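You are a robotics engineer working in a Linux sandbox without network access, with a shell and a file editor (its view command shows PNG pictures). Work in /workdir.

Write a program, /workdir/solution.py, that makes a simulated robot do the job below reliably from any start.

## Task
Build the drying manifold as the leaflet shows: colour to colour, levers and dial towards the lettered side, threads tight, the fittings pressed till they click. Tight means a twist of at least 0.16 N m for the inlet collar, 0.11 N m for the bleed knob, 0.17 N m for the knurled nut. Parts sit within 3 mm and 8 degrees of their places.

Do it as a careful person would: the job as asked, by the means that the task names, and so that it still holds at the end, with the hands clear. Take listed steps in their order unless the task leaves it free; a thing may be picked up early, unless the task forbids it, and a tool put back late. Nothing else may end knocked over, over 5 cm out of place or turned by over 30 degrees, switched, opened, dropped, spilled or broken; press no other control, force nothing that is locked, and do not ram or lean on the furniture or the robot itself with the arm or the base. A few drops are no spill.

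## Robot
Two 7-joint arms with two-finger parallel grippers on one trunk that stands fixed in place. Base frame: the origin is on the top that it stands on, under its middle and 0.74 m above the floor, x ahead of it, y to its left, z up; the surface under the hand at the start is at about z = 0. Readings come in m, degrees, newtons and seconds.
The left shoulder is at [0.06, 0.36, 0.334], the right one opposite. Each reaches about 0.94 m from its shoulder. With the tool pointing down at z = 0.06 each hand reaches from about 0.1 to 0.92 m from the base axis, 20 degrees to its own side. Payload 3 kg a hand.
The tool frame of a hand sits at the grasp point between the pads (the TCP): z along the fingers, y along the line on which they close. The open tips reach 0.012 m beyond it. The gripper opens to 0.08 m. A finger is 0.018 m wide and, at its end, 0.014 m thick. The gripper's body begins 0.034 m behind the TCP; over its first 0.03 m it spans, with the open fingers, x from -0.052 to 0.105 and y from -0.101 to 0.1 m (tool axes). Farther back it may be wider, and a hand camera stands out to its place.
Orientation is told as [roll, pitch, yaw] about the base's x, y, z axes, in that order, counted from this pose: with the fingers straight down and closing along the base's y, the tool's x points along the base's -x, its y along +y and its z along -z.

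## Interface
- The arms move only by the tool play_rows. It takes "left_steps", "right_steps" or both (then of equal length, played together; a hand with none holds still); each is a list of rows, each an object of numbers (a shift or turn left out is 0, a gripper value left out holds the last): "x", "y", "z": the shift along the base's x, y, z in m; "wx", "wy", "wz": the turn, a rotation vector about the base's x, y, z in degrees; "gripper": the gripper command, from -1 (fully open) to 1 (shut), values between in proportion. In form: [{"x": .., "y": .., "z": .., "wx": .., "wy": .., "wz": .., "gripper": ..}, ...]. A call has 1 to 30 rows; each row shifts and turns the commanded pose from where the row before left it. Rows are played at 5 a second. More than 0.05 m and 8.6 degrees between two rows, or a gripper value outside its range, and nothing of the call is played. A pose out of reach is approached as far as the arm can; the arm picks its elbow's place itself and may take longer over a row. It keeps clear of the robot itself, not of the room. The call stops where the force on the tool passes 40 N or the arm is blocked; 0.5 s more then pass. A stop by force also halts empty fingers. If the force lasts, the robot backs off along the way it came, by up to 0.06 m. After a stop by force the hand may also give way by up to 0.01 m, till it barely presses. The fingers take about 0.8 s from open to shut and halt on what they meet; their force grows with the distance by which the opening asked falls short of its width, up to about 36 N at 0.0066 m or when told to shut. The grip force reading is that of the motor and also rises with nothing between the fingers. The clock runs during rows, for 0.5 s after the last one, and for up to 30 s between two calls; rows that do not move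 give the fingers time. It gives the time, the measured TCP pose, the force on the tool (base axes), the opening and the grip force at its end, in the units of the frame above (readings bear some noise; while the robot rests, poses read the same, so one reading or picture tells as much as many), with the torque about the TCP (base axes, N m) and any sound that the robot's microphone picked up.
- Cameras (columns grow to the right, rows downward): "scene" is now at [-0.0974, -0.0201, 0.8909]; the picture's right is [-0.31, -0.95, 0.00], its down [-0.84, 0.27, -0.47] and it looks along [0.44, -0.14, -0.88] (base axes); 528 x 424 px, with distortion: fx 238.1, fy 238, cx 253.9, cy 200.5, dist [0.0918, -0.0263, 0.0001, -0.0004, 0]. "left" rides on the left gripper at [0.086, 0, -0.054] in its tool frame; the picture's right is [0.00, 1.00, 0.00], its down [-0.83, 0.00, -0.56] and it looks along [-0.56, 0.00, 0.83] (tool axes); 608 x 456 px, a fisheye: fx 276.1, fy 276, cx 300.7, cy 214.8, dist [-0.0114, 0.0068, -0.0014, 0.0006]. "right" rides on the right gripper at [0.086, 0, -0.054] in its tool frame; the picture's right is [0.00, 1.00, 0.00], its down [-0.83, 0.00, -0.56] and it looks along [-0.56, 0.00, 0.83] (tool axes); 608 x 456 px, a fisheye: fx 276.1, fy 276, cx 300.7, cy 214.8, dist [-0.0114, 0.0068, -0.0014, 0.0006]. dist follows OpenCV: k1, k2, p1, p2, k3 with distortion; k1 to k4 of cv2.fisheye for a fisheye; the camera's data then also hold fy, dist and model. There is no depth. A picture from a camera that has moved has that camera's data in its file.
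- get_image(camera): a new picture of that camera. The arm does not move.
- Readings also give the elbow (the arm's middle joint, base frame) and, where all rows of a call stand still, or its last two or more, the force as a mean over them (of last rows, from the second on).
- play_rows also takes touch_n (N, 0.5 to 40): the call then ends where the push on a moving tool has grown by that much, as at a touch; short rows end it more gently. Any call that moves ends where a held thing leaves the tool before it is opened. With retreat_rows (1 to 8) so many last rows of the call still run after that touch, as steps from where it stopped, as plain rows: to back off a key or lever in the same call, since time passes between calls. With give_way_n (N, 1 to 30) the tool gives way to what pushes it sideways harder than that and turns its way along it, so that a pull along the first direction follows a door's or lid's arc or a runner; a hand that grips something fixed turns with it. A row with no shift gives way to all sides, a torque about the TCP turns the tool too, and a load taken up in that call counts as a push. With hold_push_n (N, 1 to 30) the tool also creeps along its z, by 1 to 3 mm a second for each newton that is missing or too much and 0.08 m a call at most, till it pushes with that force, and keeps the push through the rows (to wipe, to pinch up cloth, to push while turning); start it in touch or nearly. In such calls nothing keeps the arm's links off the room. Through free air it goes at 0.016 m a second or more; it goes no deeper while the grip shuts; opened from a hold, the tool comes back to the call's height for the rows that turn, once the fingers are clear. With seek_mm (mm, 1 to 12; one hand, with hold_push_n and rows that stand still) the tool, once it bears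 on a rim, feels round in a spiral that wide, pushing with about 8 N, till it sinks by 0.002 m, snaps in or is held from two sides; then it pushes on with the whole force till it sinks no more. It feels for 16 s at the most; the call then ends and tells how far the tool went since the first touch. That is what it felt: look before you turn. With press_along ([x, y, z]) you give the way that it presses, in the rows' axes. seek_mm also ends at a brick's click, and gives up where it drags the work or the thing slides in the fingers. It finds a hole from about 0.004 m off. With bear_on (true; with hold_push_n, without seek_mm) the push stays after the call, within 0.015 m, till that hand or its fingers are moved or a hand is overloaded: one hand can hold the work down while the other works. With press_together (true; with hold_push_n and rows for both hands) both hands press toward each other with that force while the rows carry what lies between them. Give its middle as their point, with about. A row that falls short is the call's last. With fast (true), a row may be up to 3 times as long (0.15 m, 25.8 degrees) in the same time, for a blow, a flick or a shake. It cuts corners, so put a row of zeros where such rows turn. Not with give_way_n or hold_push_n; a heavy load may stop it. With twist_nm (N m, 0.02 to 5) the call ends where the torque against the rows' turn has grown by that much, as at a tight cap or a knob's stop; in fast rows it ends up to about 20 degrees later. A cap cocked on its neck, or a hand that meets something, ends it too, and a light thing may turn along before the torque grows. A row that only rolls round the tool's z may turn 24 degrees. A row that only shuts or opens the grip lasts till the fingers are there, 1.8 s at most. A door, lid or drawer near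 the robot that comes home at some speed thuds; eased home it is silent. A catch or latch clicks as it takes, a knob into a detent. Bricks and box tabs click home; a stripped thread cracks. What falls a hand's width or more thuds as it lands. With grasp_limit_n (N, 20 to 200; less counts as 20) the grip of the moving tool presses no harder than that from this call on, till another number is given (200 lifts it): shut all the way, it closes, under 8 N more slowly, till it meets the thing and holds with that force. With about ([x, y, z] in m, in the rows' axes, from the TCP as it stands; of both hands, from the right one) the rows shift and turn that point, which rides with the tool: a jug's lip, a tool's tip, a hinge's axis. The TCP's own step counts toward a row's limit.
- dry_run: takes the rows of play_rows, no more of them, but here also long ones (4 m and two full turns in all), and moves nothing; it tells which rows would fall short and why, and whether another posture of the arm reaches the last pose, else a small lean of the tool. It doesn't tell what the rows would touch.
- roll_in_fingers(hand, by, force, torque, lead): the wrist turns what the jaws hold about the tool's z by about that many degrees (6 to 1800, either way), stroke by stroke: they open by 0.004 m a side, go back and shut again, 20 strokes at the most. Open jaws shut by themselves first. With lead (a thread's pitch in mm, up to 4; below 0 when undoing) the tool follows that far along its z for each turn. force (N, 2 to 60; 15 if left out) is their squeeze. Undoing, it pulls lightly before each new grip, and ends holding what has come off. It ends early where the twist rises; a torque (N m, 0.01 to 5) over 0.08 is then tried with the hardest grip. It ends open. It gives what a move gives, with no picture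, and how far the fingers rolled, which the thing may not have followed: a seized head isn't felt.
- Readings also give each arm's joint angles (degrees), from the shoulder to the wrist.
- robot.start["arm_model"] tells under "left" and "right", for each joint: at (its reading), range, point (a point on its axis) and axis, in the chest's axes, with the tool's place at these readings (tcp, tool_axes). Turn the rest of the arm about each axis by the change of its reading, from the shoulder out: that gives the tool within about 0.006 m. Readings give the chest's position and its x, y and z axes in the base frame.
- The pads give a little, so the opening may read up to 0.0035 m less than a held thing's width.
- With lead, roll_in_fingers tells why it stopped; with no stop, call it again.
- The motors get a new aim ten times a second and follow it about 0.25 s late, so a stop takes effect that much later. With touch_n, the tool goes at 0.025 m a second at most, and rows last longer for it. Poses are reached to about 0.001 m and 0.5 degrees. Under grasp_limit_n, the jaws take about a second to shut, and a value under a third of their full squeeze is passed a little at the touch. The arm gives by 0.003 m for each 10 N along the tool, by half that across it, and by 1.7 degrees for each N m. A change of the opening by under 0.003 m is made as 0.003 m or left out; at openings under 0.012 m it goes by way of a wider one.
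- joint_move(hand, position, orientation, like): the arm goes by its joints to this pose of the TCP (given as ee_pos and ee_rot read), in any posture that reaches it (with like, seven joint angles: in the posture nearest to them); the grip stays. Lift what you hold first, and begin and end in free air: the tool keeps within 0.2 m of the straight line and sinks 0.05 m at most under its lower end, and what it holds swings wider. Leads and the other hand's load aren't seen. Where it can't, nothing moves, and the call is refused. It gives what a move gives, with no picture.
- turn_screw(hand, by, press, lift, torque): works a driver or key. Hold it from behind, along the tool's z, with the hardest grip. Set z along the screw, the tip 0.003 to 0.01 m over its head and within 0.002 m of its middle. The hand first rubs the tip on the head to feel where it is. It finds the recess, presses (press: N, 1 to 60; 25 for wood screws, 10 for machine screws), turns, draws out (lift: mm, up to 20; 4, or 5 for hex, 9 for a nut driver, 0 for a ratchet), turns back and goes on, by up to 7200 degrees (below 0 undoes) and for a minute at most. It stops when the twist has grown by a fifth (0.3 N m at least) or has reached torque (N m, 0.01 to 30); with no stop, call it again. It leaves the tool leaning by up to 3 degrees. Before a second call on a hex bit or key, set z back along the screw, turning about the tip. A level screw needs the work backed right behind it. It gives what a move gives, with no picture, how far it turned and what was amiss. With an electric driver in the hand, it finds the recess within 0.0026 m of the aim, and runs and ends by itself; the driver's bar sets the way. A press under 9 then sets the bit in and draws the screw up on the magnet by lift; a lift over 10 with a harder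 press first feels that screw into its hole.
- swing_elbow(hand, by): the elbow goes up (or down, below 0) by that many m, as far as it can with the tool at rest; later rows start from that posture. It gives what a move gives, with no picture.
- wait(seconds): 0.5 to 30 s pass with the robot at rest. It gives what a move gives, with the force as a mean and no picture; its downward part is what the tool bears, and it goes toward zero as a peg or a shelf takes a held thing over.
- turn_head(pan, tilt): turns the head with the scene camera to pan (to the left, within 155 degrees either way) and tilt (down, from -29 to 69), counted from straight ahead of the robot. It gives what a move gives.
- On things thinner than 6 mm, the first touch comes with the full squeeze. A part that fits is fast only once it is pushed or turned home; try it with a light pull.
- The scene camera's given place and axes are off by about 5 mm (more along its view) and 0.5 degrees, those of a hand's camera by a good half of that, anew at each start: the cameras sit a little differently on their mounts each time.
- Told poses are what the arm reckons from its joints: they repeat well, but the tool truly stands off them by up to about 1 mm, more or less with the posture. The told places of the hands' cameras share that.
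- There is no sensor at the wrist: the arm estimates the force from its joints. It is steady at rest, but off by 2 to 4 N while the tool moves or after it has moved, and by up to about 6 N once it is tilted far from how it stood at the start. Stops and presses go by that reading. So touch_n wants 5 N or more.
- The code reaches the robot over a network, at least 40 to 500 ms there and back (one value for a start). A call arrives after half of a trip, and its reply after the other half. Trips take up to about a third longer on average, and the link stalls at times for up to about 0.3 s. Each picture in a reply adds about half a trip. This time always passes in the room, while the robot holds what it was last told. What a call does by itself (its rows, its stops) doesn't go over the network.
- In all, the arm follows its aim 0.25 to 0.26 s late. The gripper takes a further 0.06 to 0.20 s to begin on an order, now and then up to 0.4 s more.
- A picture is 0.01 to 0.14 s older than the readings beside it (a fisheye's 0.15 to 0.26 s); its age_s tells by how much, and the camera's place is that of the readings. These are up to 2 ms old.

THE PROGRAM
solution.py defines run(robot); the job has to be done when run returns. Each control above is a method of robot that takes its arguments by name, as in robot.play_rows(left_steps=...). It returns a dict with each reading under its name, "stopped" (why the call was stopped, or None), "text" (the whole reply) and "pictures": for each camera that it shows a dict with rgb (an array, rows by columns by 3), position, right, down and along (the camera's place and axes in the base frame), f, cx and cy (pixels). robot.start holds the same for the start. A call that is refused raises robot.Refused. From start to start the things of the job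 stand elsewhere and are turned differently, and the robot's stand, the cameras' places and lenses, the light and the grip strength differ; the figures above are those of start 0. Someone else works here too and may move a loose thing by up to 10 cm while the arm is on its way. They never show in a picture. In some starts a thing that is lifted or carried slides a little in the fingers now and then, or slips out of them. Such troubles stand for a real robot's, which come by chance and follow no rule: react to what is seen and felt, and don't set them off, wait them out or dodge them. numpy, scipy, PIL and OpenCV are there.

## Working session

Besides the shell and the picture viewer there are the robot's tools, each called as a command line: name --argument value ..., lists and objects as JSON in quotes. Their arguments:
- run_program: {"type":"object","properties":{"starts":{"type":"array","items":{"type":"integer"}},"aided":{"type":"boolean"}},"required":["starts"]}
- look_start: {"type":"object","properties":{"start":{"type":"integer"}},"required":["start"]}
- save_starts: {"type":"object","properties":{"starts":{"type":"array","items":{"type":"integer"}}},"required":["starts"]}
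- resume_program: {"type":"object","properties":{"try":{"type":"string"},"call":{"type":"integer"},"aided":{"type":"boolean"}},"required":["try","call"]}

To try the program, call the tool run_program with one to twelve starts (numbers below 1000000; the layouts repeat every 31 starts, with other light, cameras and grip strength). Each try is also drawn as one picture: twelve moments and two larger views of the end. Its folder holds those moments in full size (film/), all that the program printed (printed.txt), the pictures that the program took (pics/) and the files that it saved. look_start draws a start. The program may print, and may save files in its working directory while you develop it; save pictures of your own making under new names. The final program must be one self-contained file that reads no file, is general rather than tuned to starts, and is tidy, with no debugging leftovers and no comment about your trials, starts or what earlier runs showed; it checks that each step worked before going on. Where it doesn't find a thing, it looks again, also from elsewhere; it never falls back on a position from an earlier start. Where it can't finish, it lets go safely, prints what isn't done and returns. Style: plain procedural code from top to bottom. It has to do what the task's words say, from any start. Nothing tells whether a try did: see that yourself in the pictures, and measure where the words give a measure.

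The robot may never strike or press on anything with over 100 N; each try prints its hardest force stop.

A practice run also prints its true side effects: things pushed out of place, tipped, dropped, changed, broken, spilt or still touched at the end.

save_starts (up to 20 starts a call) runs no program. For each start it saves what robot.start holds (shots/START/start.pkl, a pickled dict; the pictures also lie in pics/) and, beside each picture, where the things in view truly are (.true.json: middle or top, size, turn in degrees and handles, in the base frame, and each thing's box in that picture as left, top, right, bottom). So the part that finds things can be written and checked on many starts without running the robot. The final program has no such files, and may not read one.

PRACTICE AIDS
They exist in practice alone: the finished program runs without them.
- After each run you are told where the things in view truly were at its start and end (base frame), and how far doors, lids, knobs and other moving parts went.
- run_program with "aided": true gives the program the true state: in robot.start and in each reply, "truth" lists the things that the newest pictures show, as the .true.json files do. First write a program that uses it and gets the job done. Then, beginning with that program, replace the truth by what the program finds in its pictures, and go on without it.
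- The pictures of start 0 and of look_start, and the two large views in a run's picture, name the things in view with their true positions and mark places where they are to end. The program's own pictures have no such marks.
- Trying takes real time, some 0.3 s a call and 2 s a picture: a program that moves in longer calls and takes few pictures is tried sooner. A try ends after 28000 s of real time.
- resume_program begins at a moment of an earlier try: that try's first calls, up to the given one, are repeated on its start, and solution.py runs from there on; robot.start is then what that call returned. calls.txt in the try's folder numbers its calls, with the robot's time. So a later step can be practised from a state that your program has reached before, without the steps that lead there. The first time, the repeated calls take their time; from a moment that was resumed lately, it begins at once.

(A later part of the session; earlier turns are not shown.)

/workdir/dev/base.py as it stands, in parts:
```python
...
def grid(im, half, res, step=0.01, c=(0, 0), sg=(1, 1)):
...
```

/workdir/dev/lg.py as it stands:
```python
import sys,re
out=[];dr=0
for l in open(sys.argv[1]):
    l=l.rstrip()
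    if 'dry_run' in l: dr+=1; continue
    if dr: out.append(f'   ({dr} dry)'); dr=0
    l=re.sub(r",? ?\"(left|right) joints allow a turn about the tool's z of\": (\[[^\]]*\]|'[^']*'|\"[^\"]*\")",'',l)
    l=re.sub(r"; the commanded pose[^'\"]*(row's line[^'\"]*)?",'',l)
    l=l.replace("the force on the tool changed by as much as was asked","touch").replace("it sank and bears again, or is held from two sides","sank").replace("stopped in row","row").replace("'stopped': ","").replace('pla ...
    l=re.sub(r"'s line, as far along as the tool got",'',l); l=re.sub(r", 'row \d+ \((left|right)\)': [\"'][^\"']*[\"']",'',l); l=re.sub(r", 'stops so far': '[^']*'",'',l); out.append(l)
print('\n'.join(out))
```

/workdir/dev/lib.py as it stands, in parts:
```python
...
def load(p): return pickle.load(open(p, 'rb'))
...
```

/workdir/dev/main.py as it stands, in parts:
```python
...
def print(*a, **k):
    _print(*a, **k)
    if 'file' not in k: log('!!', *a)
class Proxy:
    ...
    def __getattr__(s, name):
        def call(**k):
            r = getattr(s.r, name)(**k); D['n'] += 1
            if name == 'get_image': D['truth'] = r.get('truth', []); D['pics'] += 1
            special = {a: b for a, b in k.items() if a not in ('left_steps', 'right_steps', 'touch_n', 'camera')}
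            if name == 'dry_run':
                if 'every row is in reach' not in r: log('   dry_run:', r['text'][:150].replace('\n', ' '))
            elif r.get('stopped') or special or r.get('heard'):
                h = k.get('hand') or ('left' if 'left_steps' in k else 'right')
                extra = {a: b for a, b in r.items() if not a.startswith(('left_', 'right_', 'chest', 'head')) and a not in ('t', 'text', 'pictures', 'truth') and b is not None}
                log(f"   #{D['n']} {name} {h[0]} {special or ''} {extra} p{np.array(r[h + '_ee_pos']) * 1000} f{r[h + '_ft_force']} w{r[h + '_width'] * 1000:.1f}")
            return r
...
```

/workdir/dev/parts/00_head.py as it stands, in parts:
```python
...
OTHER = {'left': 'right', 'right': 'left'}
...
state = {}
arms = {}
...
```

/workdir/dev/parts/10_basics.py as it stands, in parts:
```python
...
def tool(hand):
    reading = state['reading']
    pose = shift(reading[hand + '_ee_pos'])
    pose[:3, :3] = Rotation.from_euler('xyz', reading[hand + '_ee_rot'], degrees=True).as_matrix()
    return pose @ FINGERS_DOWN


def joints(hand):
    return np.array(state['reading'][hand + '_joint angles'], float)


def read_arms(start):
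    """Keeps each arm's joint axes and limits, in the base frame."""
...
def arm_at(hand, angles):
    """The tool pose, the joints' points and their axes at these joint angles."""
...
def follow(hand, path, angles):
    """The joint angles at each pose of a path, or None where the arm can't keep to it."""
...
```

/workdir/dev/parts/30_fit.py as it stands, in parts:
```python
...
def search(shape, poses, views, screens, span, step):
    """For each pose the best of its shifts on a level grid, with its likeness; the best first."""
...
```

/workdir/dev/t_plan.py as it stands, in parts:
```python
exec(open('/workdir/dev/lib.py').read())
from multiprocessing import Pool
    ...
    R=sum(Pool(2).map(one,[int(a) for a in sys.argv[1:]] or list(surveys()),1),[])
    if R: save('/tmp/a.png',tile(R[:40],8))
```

```bash
cd /workdir && python dev/lg.py runs/015_start9/log.txt | grep -vE "regard|  block|picked|handed|dry\)" | cut -c1-170 | sed -n '30,85p' | sed "s/{'twist_nm': 0.3} //; s/{'hand': 'left', 'by': 60, 'force': 20, 'torque': 0.3, 'lead': 1}//"; echo; python dev/lg.py runs/015_start13/log.txt | grep -vE "regard|  block|picked|handed" | cut -c1-170 | sed -n '48,100p' | sed "s/{'twist_nm': 0.3} //; s/{'hand': 'left', 'by': 60, 'force': 20, 'torque': 0.3, 'lead': 1}//"
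```

```text
   #254 pr l {} p[ 433.3 -129.9   80.3] f[-1.6, -0.5, 0.5] w24.5
   #255 pr l {} p[ 433.2 -130.2   79.9] f[-2.5, -3.4, 0.1] w24.5
   #256 pr l {} p[ 433.5 -129.9   79.5] f[-1.6, -0.7, 0.1] w24.5
   #257 pr l {} p[ 433.5 -129.8   78.8] f[-0.9, 0.0, 0.2] w24.1
   #258 pr l {} p[ 433.5 -129.9   78.7] f[-1.1, -1.1, -0.4] w24.1
   #259 pr l {} p[ 433.5 -129.9   78.1] f[-0.7, -0.2, -0.7] w24.5
   #260 pr l {} p[ 433.5 -129.7   77.4] f[-0.9, -0.9, 0.7] w23.8
   #261 pr l {} p[ 433.7 -129.8   78.2] f[-2.6, 0.2, 3.8] w23.8
   #262 pr l {} p[ 433.4 -129.7   76.7] f[-0.7, -0.8, -0.1] w24.5
   #263 pr l {} p[ 433.2 -129.8   75.8] f[-0.8, -4.5, -2.9] w24.5
   #264 pr l {} p[ 433.6 -129.8   76.6] f[-0.6, -0.8, 0.6] w23.8
   #265 pr l {} p[ 433.6 -129.7   76.8] f[-1.4, 1.1, 0.1] w24.1
   #266 pr l {} p[ 433.7 -129.5   75.1] f[-2.1, 1.0, 1.1] w24.1
   #267 pr l {} p[ 433.6 -129.8   74.7] f[-1.2, 0.0, -0.7] w24.1
   #268 pr l {} p[ 433.4 -130.3   74.1] f[-0.7, -0.9, 1.7] w24.1
   #269 pr l {} p[ 433.8 -129.9   74.2] f[-1.4, -0.1, 0.0] w24.1
   #270 pr l {} p[ 433.3 -130.3   74.2] f[-2.0, 0.5, 0.5] w24.1
   #271 pr l {} p[ 432.8 -130.1   73. ] f[-0.9, -0.9, -1.2] w24.1
!! nut: it did not get tight
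   #281 pr l  {'row 3 (left): the force on the tool passed its limit at 40 N (the readings are from after the stop)'} p[ 431.8 -126.6   95.5] f[1.0, 1.7, 1.5] w19.4
!! nut: stopped on the way
== mount 3 nut call 281 t 395 real 359
 confirm pic23 n2 0.50 at [330.4 680.3 318.2] tilt 0 err [-107.6  807.3  254.2] true tilt 0
 pick nut right foot w16 o30 cost 1.2 lean 15
!! nut: the fingers did not close on it
!! nut: out of reach
== mount 3 nut call 313 t 456 real 393
 confirm pic26 n2 0.50 at [ 368.1 -151.5   61.4] tilt 90 err [-69.9 -24.5  -2.6] true tilt 0
== relocate 3 nut call 322 t 464 real 400
 confirm pic28 n2 0.47 at [ 368.  -151.3   61.4] tilt 90 err [-70.  -24.3  -2.6] true tilt 0
 pick nut right top w25 o39 cost 0.0 lean 0
!! nut: the fingers did not close on it
== mount 5 knob call 343 t 506 real 422
 confirm pic31 n2 0.79 at [ 483.6 -458.1   22. ] tilt 0 err [-0.4 -1.1  0. ] true tilt 0
 pick knob right top w26 o40 cost 0.0 lean 0
   #364 pr r  {'row 1 (right): the force on the tool passed its limit at 40 N (the readings are from after the stop)'} p[ 433.  -302.4   72.7] f[-0.4, -0.2, -3.2] w24.8
   #365 pr r {'hold_push_n': 7} {} p[ 433.5 -302.3   72.6] f[-1.8, 0.6, 4.3] w24.8
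  entered rise 9.2
   #367 pr r {'twist_nm': 0.25} {} p[ 433.4 -302.4   70.6] f[-0.1, 1.8, 1.0] w25.2
   #368 pr r {'twist_nm': 0.25} {} p[ 433.2 -302.5   69.7] f[0.1, 1.6, 0.3] w25.2
   #369 pr r {'twist_nm': 0.25} {} p[ 433.5 -302.5   69. ] f[-0.8, 1.8, 0.9] w25.2
   #370 pr r {'twist_nm': 0.25} {} p[ 433.4 -302.4   68.9] f[-1.8, 1.3, -1.3] w25.2
   #371 pr r {'twist_nm': 0.25} {} p[ 433.  -302.2   68. ] f[-0.4, 1.7, -0.3] w25.2
   #372 pr r {'twist_nm': 0.25} {} p[ 432.9 -302.3   67.1] f[-1.1, 0.5, 0.3] w25.2
   #373 pr r {'twist_nm': 0.25} {} p[ 432.9 -302.3   66.8] f[0.2, 1.7, 0.7] w25.2
   #374 pr r {'twist_nm': 0.25} {} p[ 433.1 -302.3   66.2] f[-0.5, 1.4, 0.2] w25.2
   #375 pr r {'twist_nm': 0.25} {} p[ 433.2 -302.5   65.4] f[-1.0, 1.1, 1.2] w25.2
   #376 pr r {'twist_nm': 0.25} {} p[ 433.1 -302.4   65.2] f[-0.7, 1.8, -0.1] w25.2
   #377 pr r {'twist_nm': 0.25} {} p[ 433.2 -302.3   64.4] f[-0.9, 2.3, 0.5] w25.2
   #378 pr r {'twist_nm': 0.25} {} p[ 433.1 -302.4   63.8] f[0.0, 1.5, 0.3] w25.2
   #379 pr r {'twist_nm': 0.25} {} p[ 433.1 -302.3   63.3] f[-1.5, 2.0, 0.7] w25.2
   #380 pr r {'twist_nm': 0.25} {'row 20 (right): the torque grew by the amount asked'} p[ 433.  -302.1   62.7] f[-1.9, 1.2, 0.4] w25.2
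   #382 roll_in_fingers r {'hand': 'right', 'by': 60, 'force': 20, 'torque': 0.25, 'lead': 1.4} {'the twist at the wrist rose to the torque asked for', 'fingers rolled': 
  release rise -1.1
== end 567.8891179561615 667.2

 pick nut left top w25 o39 cost 1.2 lean 15
   (3 dry)
   #214 pr l  {"row 3 (left): touch"} p[139.9   0.3  24.1] f[1.8, 0.9, -0.8] w24.2
  release rise -52.7
   (12 dry)
 confirm pic19 n2 0.78 at [140.    0.1   9.6] tilt 0 err [ 0.   0.1 -0.4] true tilt 0
   (3 dry)
 pick nut left top w25 o39 cost 0.0 lean 0
!! nut: it is no longer there
== mount 3 nut call 247 t 434 real 363
   (1 dry)
 confirm pic22 n2 0.79 at [140.   -1.4   9.6] tilt 0 err [-0.  -1.4 -0.4] true tilt 0
   (1 dry)
 pick nut right top w25 o39 cost 0.0 lean 0
   #270 pr r  {"row 1 (right): touch"} p[ 432.9 -231.    82.5] f[2.0, -1.1, 0.4] w24.2
   #271 pr r {'hold_push_n': 7} {} p[ 432.9 -231.    82.5] f[-2.5, -0.3, 6.5] w24.2
  entered rise 8.0
   #273 pr r {} p[ 432.4 -231.2   78.8] f[-1.3, 0.4, -0.3] w24.5
   #274 pr r {} p[ 432.  -231.4   78.3] f[-2.0, -1.2, 0.5] w24.0
   #275 pr r {} p[ 432.  -231.4   78.1] f[-2.8, -2.3, 0.4] w24.2
   #276 pr r {} p[ 432.1 -231.1   77.8] f[-3.3, -1.1, 1.1] w24.7
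   #277 pr r {} p[ 432.  -231.3   77.4] f[-3.0, -1.8, 0.9] w24.7
   #278 pr r {} p[ 432.1 -231.5   77. ] f[-3.1, -1.8, 0.6] w24.0
   #279 pr r {} p[ 432.6 -231.    76.5] f[-1.3, -0.1, 1.8] w24.5
   #280 pr r {} p[ 432.1 -231.4   76.1] f[-2.3, -2.0, 1.5] w24.5
   #281 pr r {} p[ 432.1 -231.5   75.8] f[-2.7, -2.5, 0.8] w24.0
   #282 pr r {} p[ 432.4 -231.2   75.2] f[-1.9, 1.8, 0.5] w24.0
   #283 pr r {} p[ 432.5 -231.1   74.7] f[-2.1, 1.1, 0.3] w24.2
   #284 pr r {} p[ 432.  -231.7   74.7] f[-4.3, -2.1, 1.3] w24.5
   #285 pr r {} p[ 432.3 -231.5   74.3] f[-4.0, -2.4, 0.6] w24.0
   #286 pr r {} p[ 432.4 -231.3   73.5] f[-2.6, -0.6, -0.9] w24.2
   #287 pr r {} p[ 432.5 -231.2   73.2] f[-0.7, -0.1, -0.6] w24.0
   #288 pr r {} p[ 432.2 -231.    72.7] f[-2.0, 0.4, 0.2] w24.0
   #289 pr r {'row 12 (right): the torque grew by the amount asked'} p[ 432.6 -230.9   73.3] f[3.5, -1.8, -0.8] w30.7
   #291 roll_in_fingers r {'hand': 'right', 'by': 60, 'force': 20, 'torque': 0.3, 'lead': 1} {'stops so far': '1, the hardest at 40 N', 'fingers rolled': 60.0, 'strokes':
   #293 pr r {} p[ 432.4 -231.    72.1] f[0.4, -1.1, 0.4] w24.0
   #294 pr r {} p[ 433.1 -230.2   72.5] f[3.8, 1.6, -0.9] w24.0
   #295 pr r {} p[ 432.8 -230.    72. ] f[-0.9, -2.1, -0.9] w24.0
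!! nut: it did not get tight
   #299 pr r  {'row 2 (right): the force on the tool passed its limit at 40 N (the readings are from after the stop)'} p[ 430.7 -230.1   86.2] f[-0.9, 0.4, 7.9] w22.1
!! nut: stopped on the way
== mount 3 nut call 299 t 647 real 586
   (3 dry)
 confirm pic29 n2 0.35 at [ 329.8 -680.3  316.3] tilt 0 err [-104.2 -451.3  252.3] true tilt 0
   (79 dry)
 confirm pic33 n1 0.49 at [ 329.7 -680.4  316.3] tilt 0 err [-104.3 -451.4  252.3] true tilt 0
   (5 dry)
== relocate 3 nut call 415 t 729 real 682
   (49 dry)
 confirm pic35 n2 0.49 at [ 329.7 -680.4  316.3] tilt 0 err [-104.3 -451.4  252.3] true tilt 0
   (155 dry)
 confirm pic38 n1 0.48 at [ 329.7 -680.4  316.3] tilt 0 err [-104.3 -451.4  252.3] true tilt 0
   (8448 dry)
```

```bash
cd /workdir && export OMP_NUM_THREADS=1 OPENBLAS_NUM_THREADS=1 && cat > dev/t_reach.py <<'E'
exec(open('/workdir/dev/lib.py').read())
import collections
rows=[]
for k in (1,2,4):
    d=load(f'/workdir/runs/015_start{k}/reach.pkl'); state['reading']=d['reading']; read_arms(d['start'])
    print(k,arms['left']['points'][0],arms['right']['points'][0],joints('left'),joints('right'))
    for hand,path,text in d['out']:
        qs=follow(hand,path,joints(hand))
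        ok='every row is in reach' in text
        why='ok' if ok else re.search(r'\(row \d+: ([^;]*);',text).group(1)
        bad=[] if ok else [int(x) for x in re.search(r'short: row ([\d, ]+)',text).group(1).split(',')]
        P=np.array([np.vstack([arm_at(hand,q)[1],arm_at(hand,q)[0][:3,3]]) for q in qs])
        rows.append(dict(k=k,hand=hand,path=np.array(path),qs=np.array(qs),P=P,why=re.sub(r'[\d.]+','N',why),bad=bad,text=text,other=np.vstack([arm_at(OTHER[hand],joints(OTHER[hand]))[1],tool(OTHER[hand])[:3,3]])))
print(collections.Counter(r['why'] for r in rows))
for w in set(r['why'] for r in rows): print([r['text'][:330] for r in rows if r['why']==w][0])
pickle.dump(rows,open('/tmp/rows.pkl','wb'))
E
python dev/t_reach.py
```

```text
1 [0.06 0.36 0.33] [ 0.06 -0.36  0.33] [-20.6 -25.1 -27.4 142.  -13.   61.2  -9.3] [-20.2 -25.1 -27.8 141.8 -13.   61.2  -9.3]
2 [0.06 0.36 0.33] [ 0.06 -0.36  0.33] [ -8.2 -28.6 -38.5 141.5 -19.6  63.   -4.1] [-32.1 -23.1 -16.6 142.   -7.7  60.6 -13.6]
4 [0.06 0.36 0.33] [ 0.06 -0.36  0.33] [ -8.5 -28.2 -38.1 141.5 -19.4  62.7  -4.1] [-33.9 -23.1 -15.  142.3  -6.8  60.1 -14.2]
Counter({'ok': 2839, 'the arm would meet the other arm': 626, "the arm would meet the robot's body": 170})
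right hand would fall short: row 12 (row 12: the arm would meet the robot's body; short by 0.05 m and 0.0 degrees; no clear posture reaches the last pose from here)
right hand would fall short: row 14, 15, 16, 17 (row 14: the arm would meet the other arm; short by 0.024 m and 10.0 degrees; another posture of the arm reaches the last pose)
every row is in reach
```

```bash
cd /workdir && export OMP_NUM_THREADS=1 OPENBLAS_NUM_THREADS=1 && cat > dev/t_reach2.py <<'E'
import pickle,numpy as np
import matplotlib; matplotlib.use('Agg'); import matplotlib.pyplot as plt
rows=pickle.load(open('/tmp/rows.pkl','rb'))
fig,ax=plt.subplots(2,3,figsize=(16,11))
for r in rows:
    s=1 if r['hand']=='left' else -1; g=r['path'][-1]; lean=np.degrees(np.arccos(-g[2,2]))
    c={'o':'g','t':'r'}[r['why'][0]] if 'body' not in r['why'] else 'b'
    n=len(r['path']); last=(n in r['bad']) or not r['bad']
    if not last: c={'r':'m','b':'c'}[c]
    r['c']=c; r['g']=(g[0,3],s*g[1,3]); r['lean']=lean; w=r['P'][-1][5]; r['w']=(w[0],s*w[1]); f=g[:3,3]-0.2*g[:3,2]; r['f']=(f[0],s*f[1])
for j,key in enumerate(('g','f','w')):
    for i in (0,1):
        R=[r for r in rows if (r['lean']>5)==i]
        ax[i,j].scatter([r[key][1] for r in R],[r[key][0] for r in R],c=[r['c'] for r in R],s=6); ax[i,j].set_aspect('equal'); ax[i,j].set_title(f"{key} lean={i}"); ax[i,j].grid()
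plt.tight_layout(); plt.savefig('/tmp/a.png',dpi=90)
E
python dev/t_reach2.py
```

```text
Traceback (most recent call last):
  File "/workdir/dev/t_reach2.py", line 2, in <module>
    import matplotlib; matplotlib.use('Agg'); import matplotlib.pyplot as plt
    ^^^^^^^^^^^^^^^^^
ModuleNotFoundError: No module named 'matplotlib'
```

View /tmp/a.png

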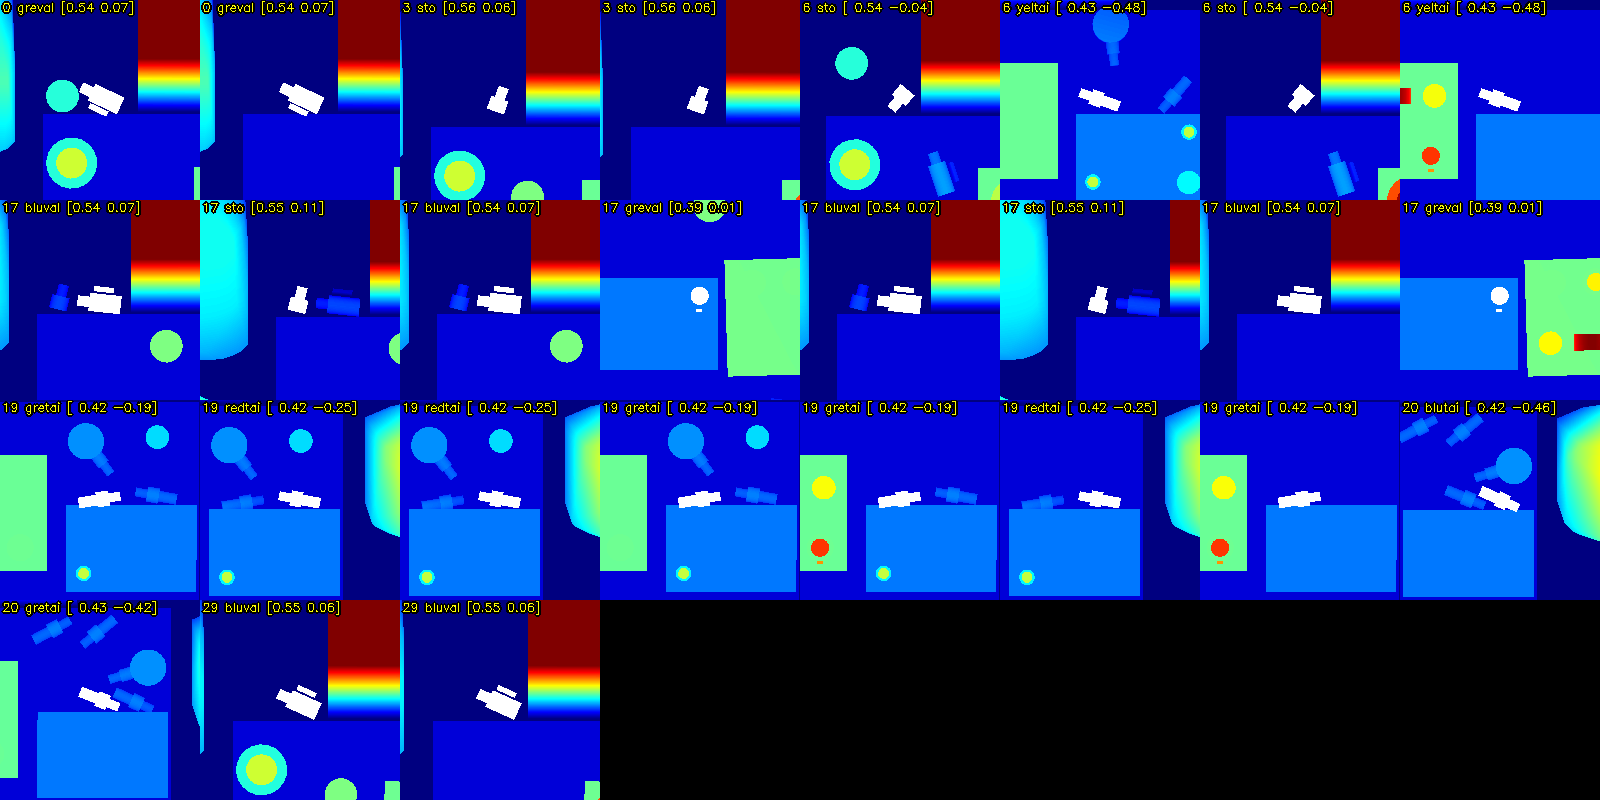

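```bash
cd /workdir && export OMP_NUM_THREADS=1 OPENBLAS_NUM_THREADS=1 && cat > dev/t_reach2.py <<'E'
import pickle,numpy as np
from scipy.optimize import minimize
np.set_printoptions(suppress=True,precision=3,linewidth=200)
rows=pickle.load(open('/tmp/rows.pkl','rb'))
names=['elbow','fore','wrist','j7','flange','palm+','palm-','cam','tcp']
def pts(r):
    T=r['path']; P=r['P']
    loc=np.array([(0,0,-.13),(0,.08,-.07),(0,-.08,-.07),(.09,0,-.07),(0,0,0)])
    H=np.einsum('nij,kj->nki',T[:,:3,:3],loc)+T[:,None,:3,3]
    return np.concatenate([P[:,3:4],(P[:,3:4]+P[:,5:6])/2,P[:,5:7],H],1)
for r in rows: r['pts']=pts(r)
def fit(label,col):
    R=[r for r in rows if r['why']=='ok' or label in r['why']]; y=np.array([r['why']!='ok' for r in R])
    def dists(x0):
        return np.array([np.hypot(r['pts'][...,0]-x0,r['pts'][...,1]-col(r)).min(0) for r in R])
    for x0 in ((-.1,-.06,-.03,0,.03) if label=='body' else (.06,)):
        D=dists(x0)
        def loss(p): m=(D-p[[0,1,2,3,4,5,5,6,7]]).min(1); return np.logaddexp(0,np.where(y,1,-1)*m/.004).mean()
        p=min((minimize(loss,np.quantile(D[~y],.001,axis=0)[[0,1,2,3,4,5,7,8]].clip(0,c),method='Powell',bounds=[(0,.3)]*8) for c in (.12,.2)),key=lambda s:s.fun).x
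        m=(D-p[[0,1,2,3,4,5,5,6,7]]).min(1)
        print(label,x0,p,'missed',(y&(m>0)).sum(),'of',y.sum(),'false',(~y&(m<0)).sum(),'| margin 1cm',(y&(m>.01)).sum(),(~y&(m<.01)).sum(),'2cm',(y&(m>.02)).sum(),(~y&(m<.02)).sum())
        print('   min ok',D[~y].min(0))
    return R,y,m
fit('body',lambda r:0)
R,y,m=fit('other',lambda r:-.36 if r['hand']=='left' else .36)
for r,mm,yy in sorted(zip(R,m,y),key=lambda t:-t[1]*t[2])[:10]:
    g=r['path'][-1]; print(r['hand'],g[:3,3],g[:3,2],r['bad'],len(r['path']),round(mm,3),r['pts'][r['bad'][0]-1][[2,4]].ravel(),r['text'][-70:])
print(rows[0]['other'])
E
python dev/t_reach2.py
```

```text
body -0.1 [0.263 0.207 0.071 0.167 0.071 0.152 0.131 0.071] missed 74 of 170 false 65 | margin 1cm 55 128 2cm 37 239
   min ok [0.103 0.115 0.159 0.17  0.163 0.139 0.133 0.131 0.187]
body -0.06 [0.229 0.167 0.071 0.071 0.12  0.115 0.095 0.071] missed 70 of 170 false 59 | margin 1cm 49 133 2cm 33 248
   min ok [0.112 0.076 0.119 0.131 0.124 0.106 0.098 0.096 0.148]
body -0.03 [0.204 0.122 0.071 0.071 0.09  0.086 0.071 0.054] missed 72 of 170 false 58 | margin 1cm 47 135 2cm 33 263
   min ok [0.119 0.046 0.089 0.103 0.095 0.084 0.074 0.071 0.119]
body 0 [0.179 0.053 0.062 0.069 0.044 0.059 0.046 0.086] missed 69 of 170 false 56 | margin 1cm 42 150 2cm 31 271
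   min ok [0.109 0.018 0.059 0.075 0.068 0.054 0.05  0.043 0.091]
body 0.03 [0.155 0.068 0.051 0.042 0.008 0.037 0.026 0.054] missed 74 of 170 false 57 | margin 1cm 39 147 2cm 28 290
   min ok [0.104 0.016 0.029 0.05  0.045 0.025 0.021 0.015 0.062]
other 0.06 [0.3   0.185 0.216 0.071 0.196 0.071 0.114 0.071] missed 36 of 626 false 32 | margin 1cm 19 75 2cm 8 138
   min ok [0.416 0.269 0.192 0.177 0.171 0.129 0.129 0.125 0.113]
left [ 0.236 -0.031  0.02 ] [ 0.353  0.613 -0.707] [10, 11] 12 0.037 [ 0.152 -0.124  0.356  0.173 -0.142  0.242] 6 m and 5.0 degrees; another posture of the arm reaches the last pose)
left [ 0.218 -0.031  0.02 ] [ 0.09   0.701 -0.707] [10] 12 0.033 [ 0.192 -0.148  0.358  0.202 -0.157  0.242] 6 m and 3.0 degrees; another posture of the arm reaches the last pose)
right [0.202 0.075 0.02 ] [ 0.202 -0.457 -0.866] [15, 16, 17] 17 0.033 [0.151 0.115 0.37  0.166 0.157 0.262] 9 m and 8.0 degrees; another posture of the arm reaches the last pose)
left [0.122 0.003 0.02 ] [ 0.116  0.697 -0.707] [14, 15, 16] 16 0.032 [ 0.095 -0.114  0.379  0.102 -0.123  0.262]  m and 13.0 degrees; no clear posture reaches the last pose from here)
left [ 0.301 -0.154  0.02 ] [ 0.316  0.387 -0.866] [11, 12, 13] 13 0.03 [ 0.222 -0.174  0.366  0.244 -0.224  0.262] 8 m and 2.0 degrees; another posture of the arm reaches the last pose)
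left [ 0.286 -0.319  0.02 ] [ 0.  0. -1.] [12] 14 0.028 [ 0.27  -0.232  0.354  0.286 -0.319  0.277] 1 m and 0.0 degrees; another posture of the arm reaches the last pose)
left [ 0.278 -0.317  0.02 ] [ 0.  0. -1.] [12] 14 0.023 [ 0.262 -0.23   0.354  0.278 -0.317  0.277] 2 m and 1.0 degrees; another posture of the arm reaches the last pose)
left [ 0.269 -0.284  0.02 ] [-0.11   0.234 -0.966] [12] 14 0.022 [ 0.278 -0.261  0.371  0.289 -0.326  0.274] 1 m and 1.0 degrees; another posture of the arm reaches the last pose)
left [ 0.289 -0.338  0.02 ] [ 0.  0. -1.] [13] 15 0.019 [ 0.27  -0.251  0.354  0.289 -0.338  0.277] 9 m and 2.0 degrees; another posture of the arm reaches the last pose)
right [0.237 0.051 0.02 ] [ 0.305 -0.638 -0.707] [10, 11] 12 0.018 [0.165 0.151 0.357 0.182 0.165 0.242] 3 m and 6.0 degrees; another posture of the arm reaches the last pose)
[[ 0.06  -0.36   0.334]
 [ 0.06  -0.36   0.334]
 [-0.066 -0.314  0.62 ]
 [-0.017 -0.373  0.651]
 [ 0.261 -0.625  0.538]
 [ 0.261 -0.625  0.538]
 [ 0.33  -0.681  0.431]
 [ 0.33  -0.681  0.33 ]]
```

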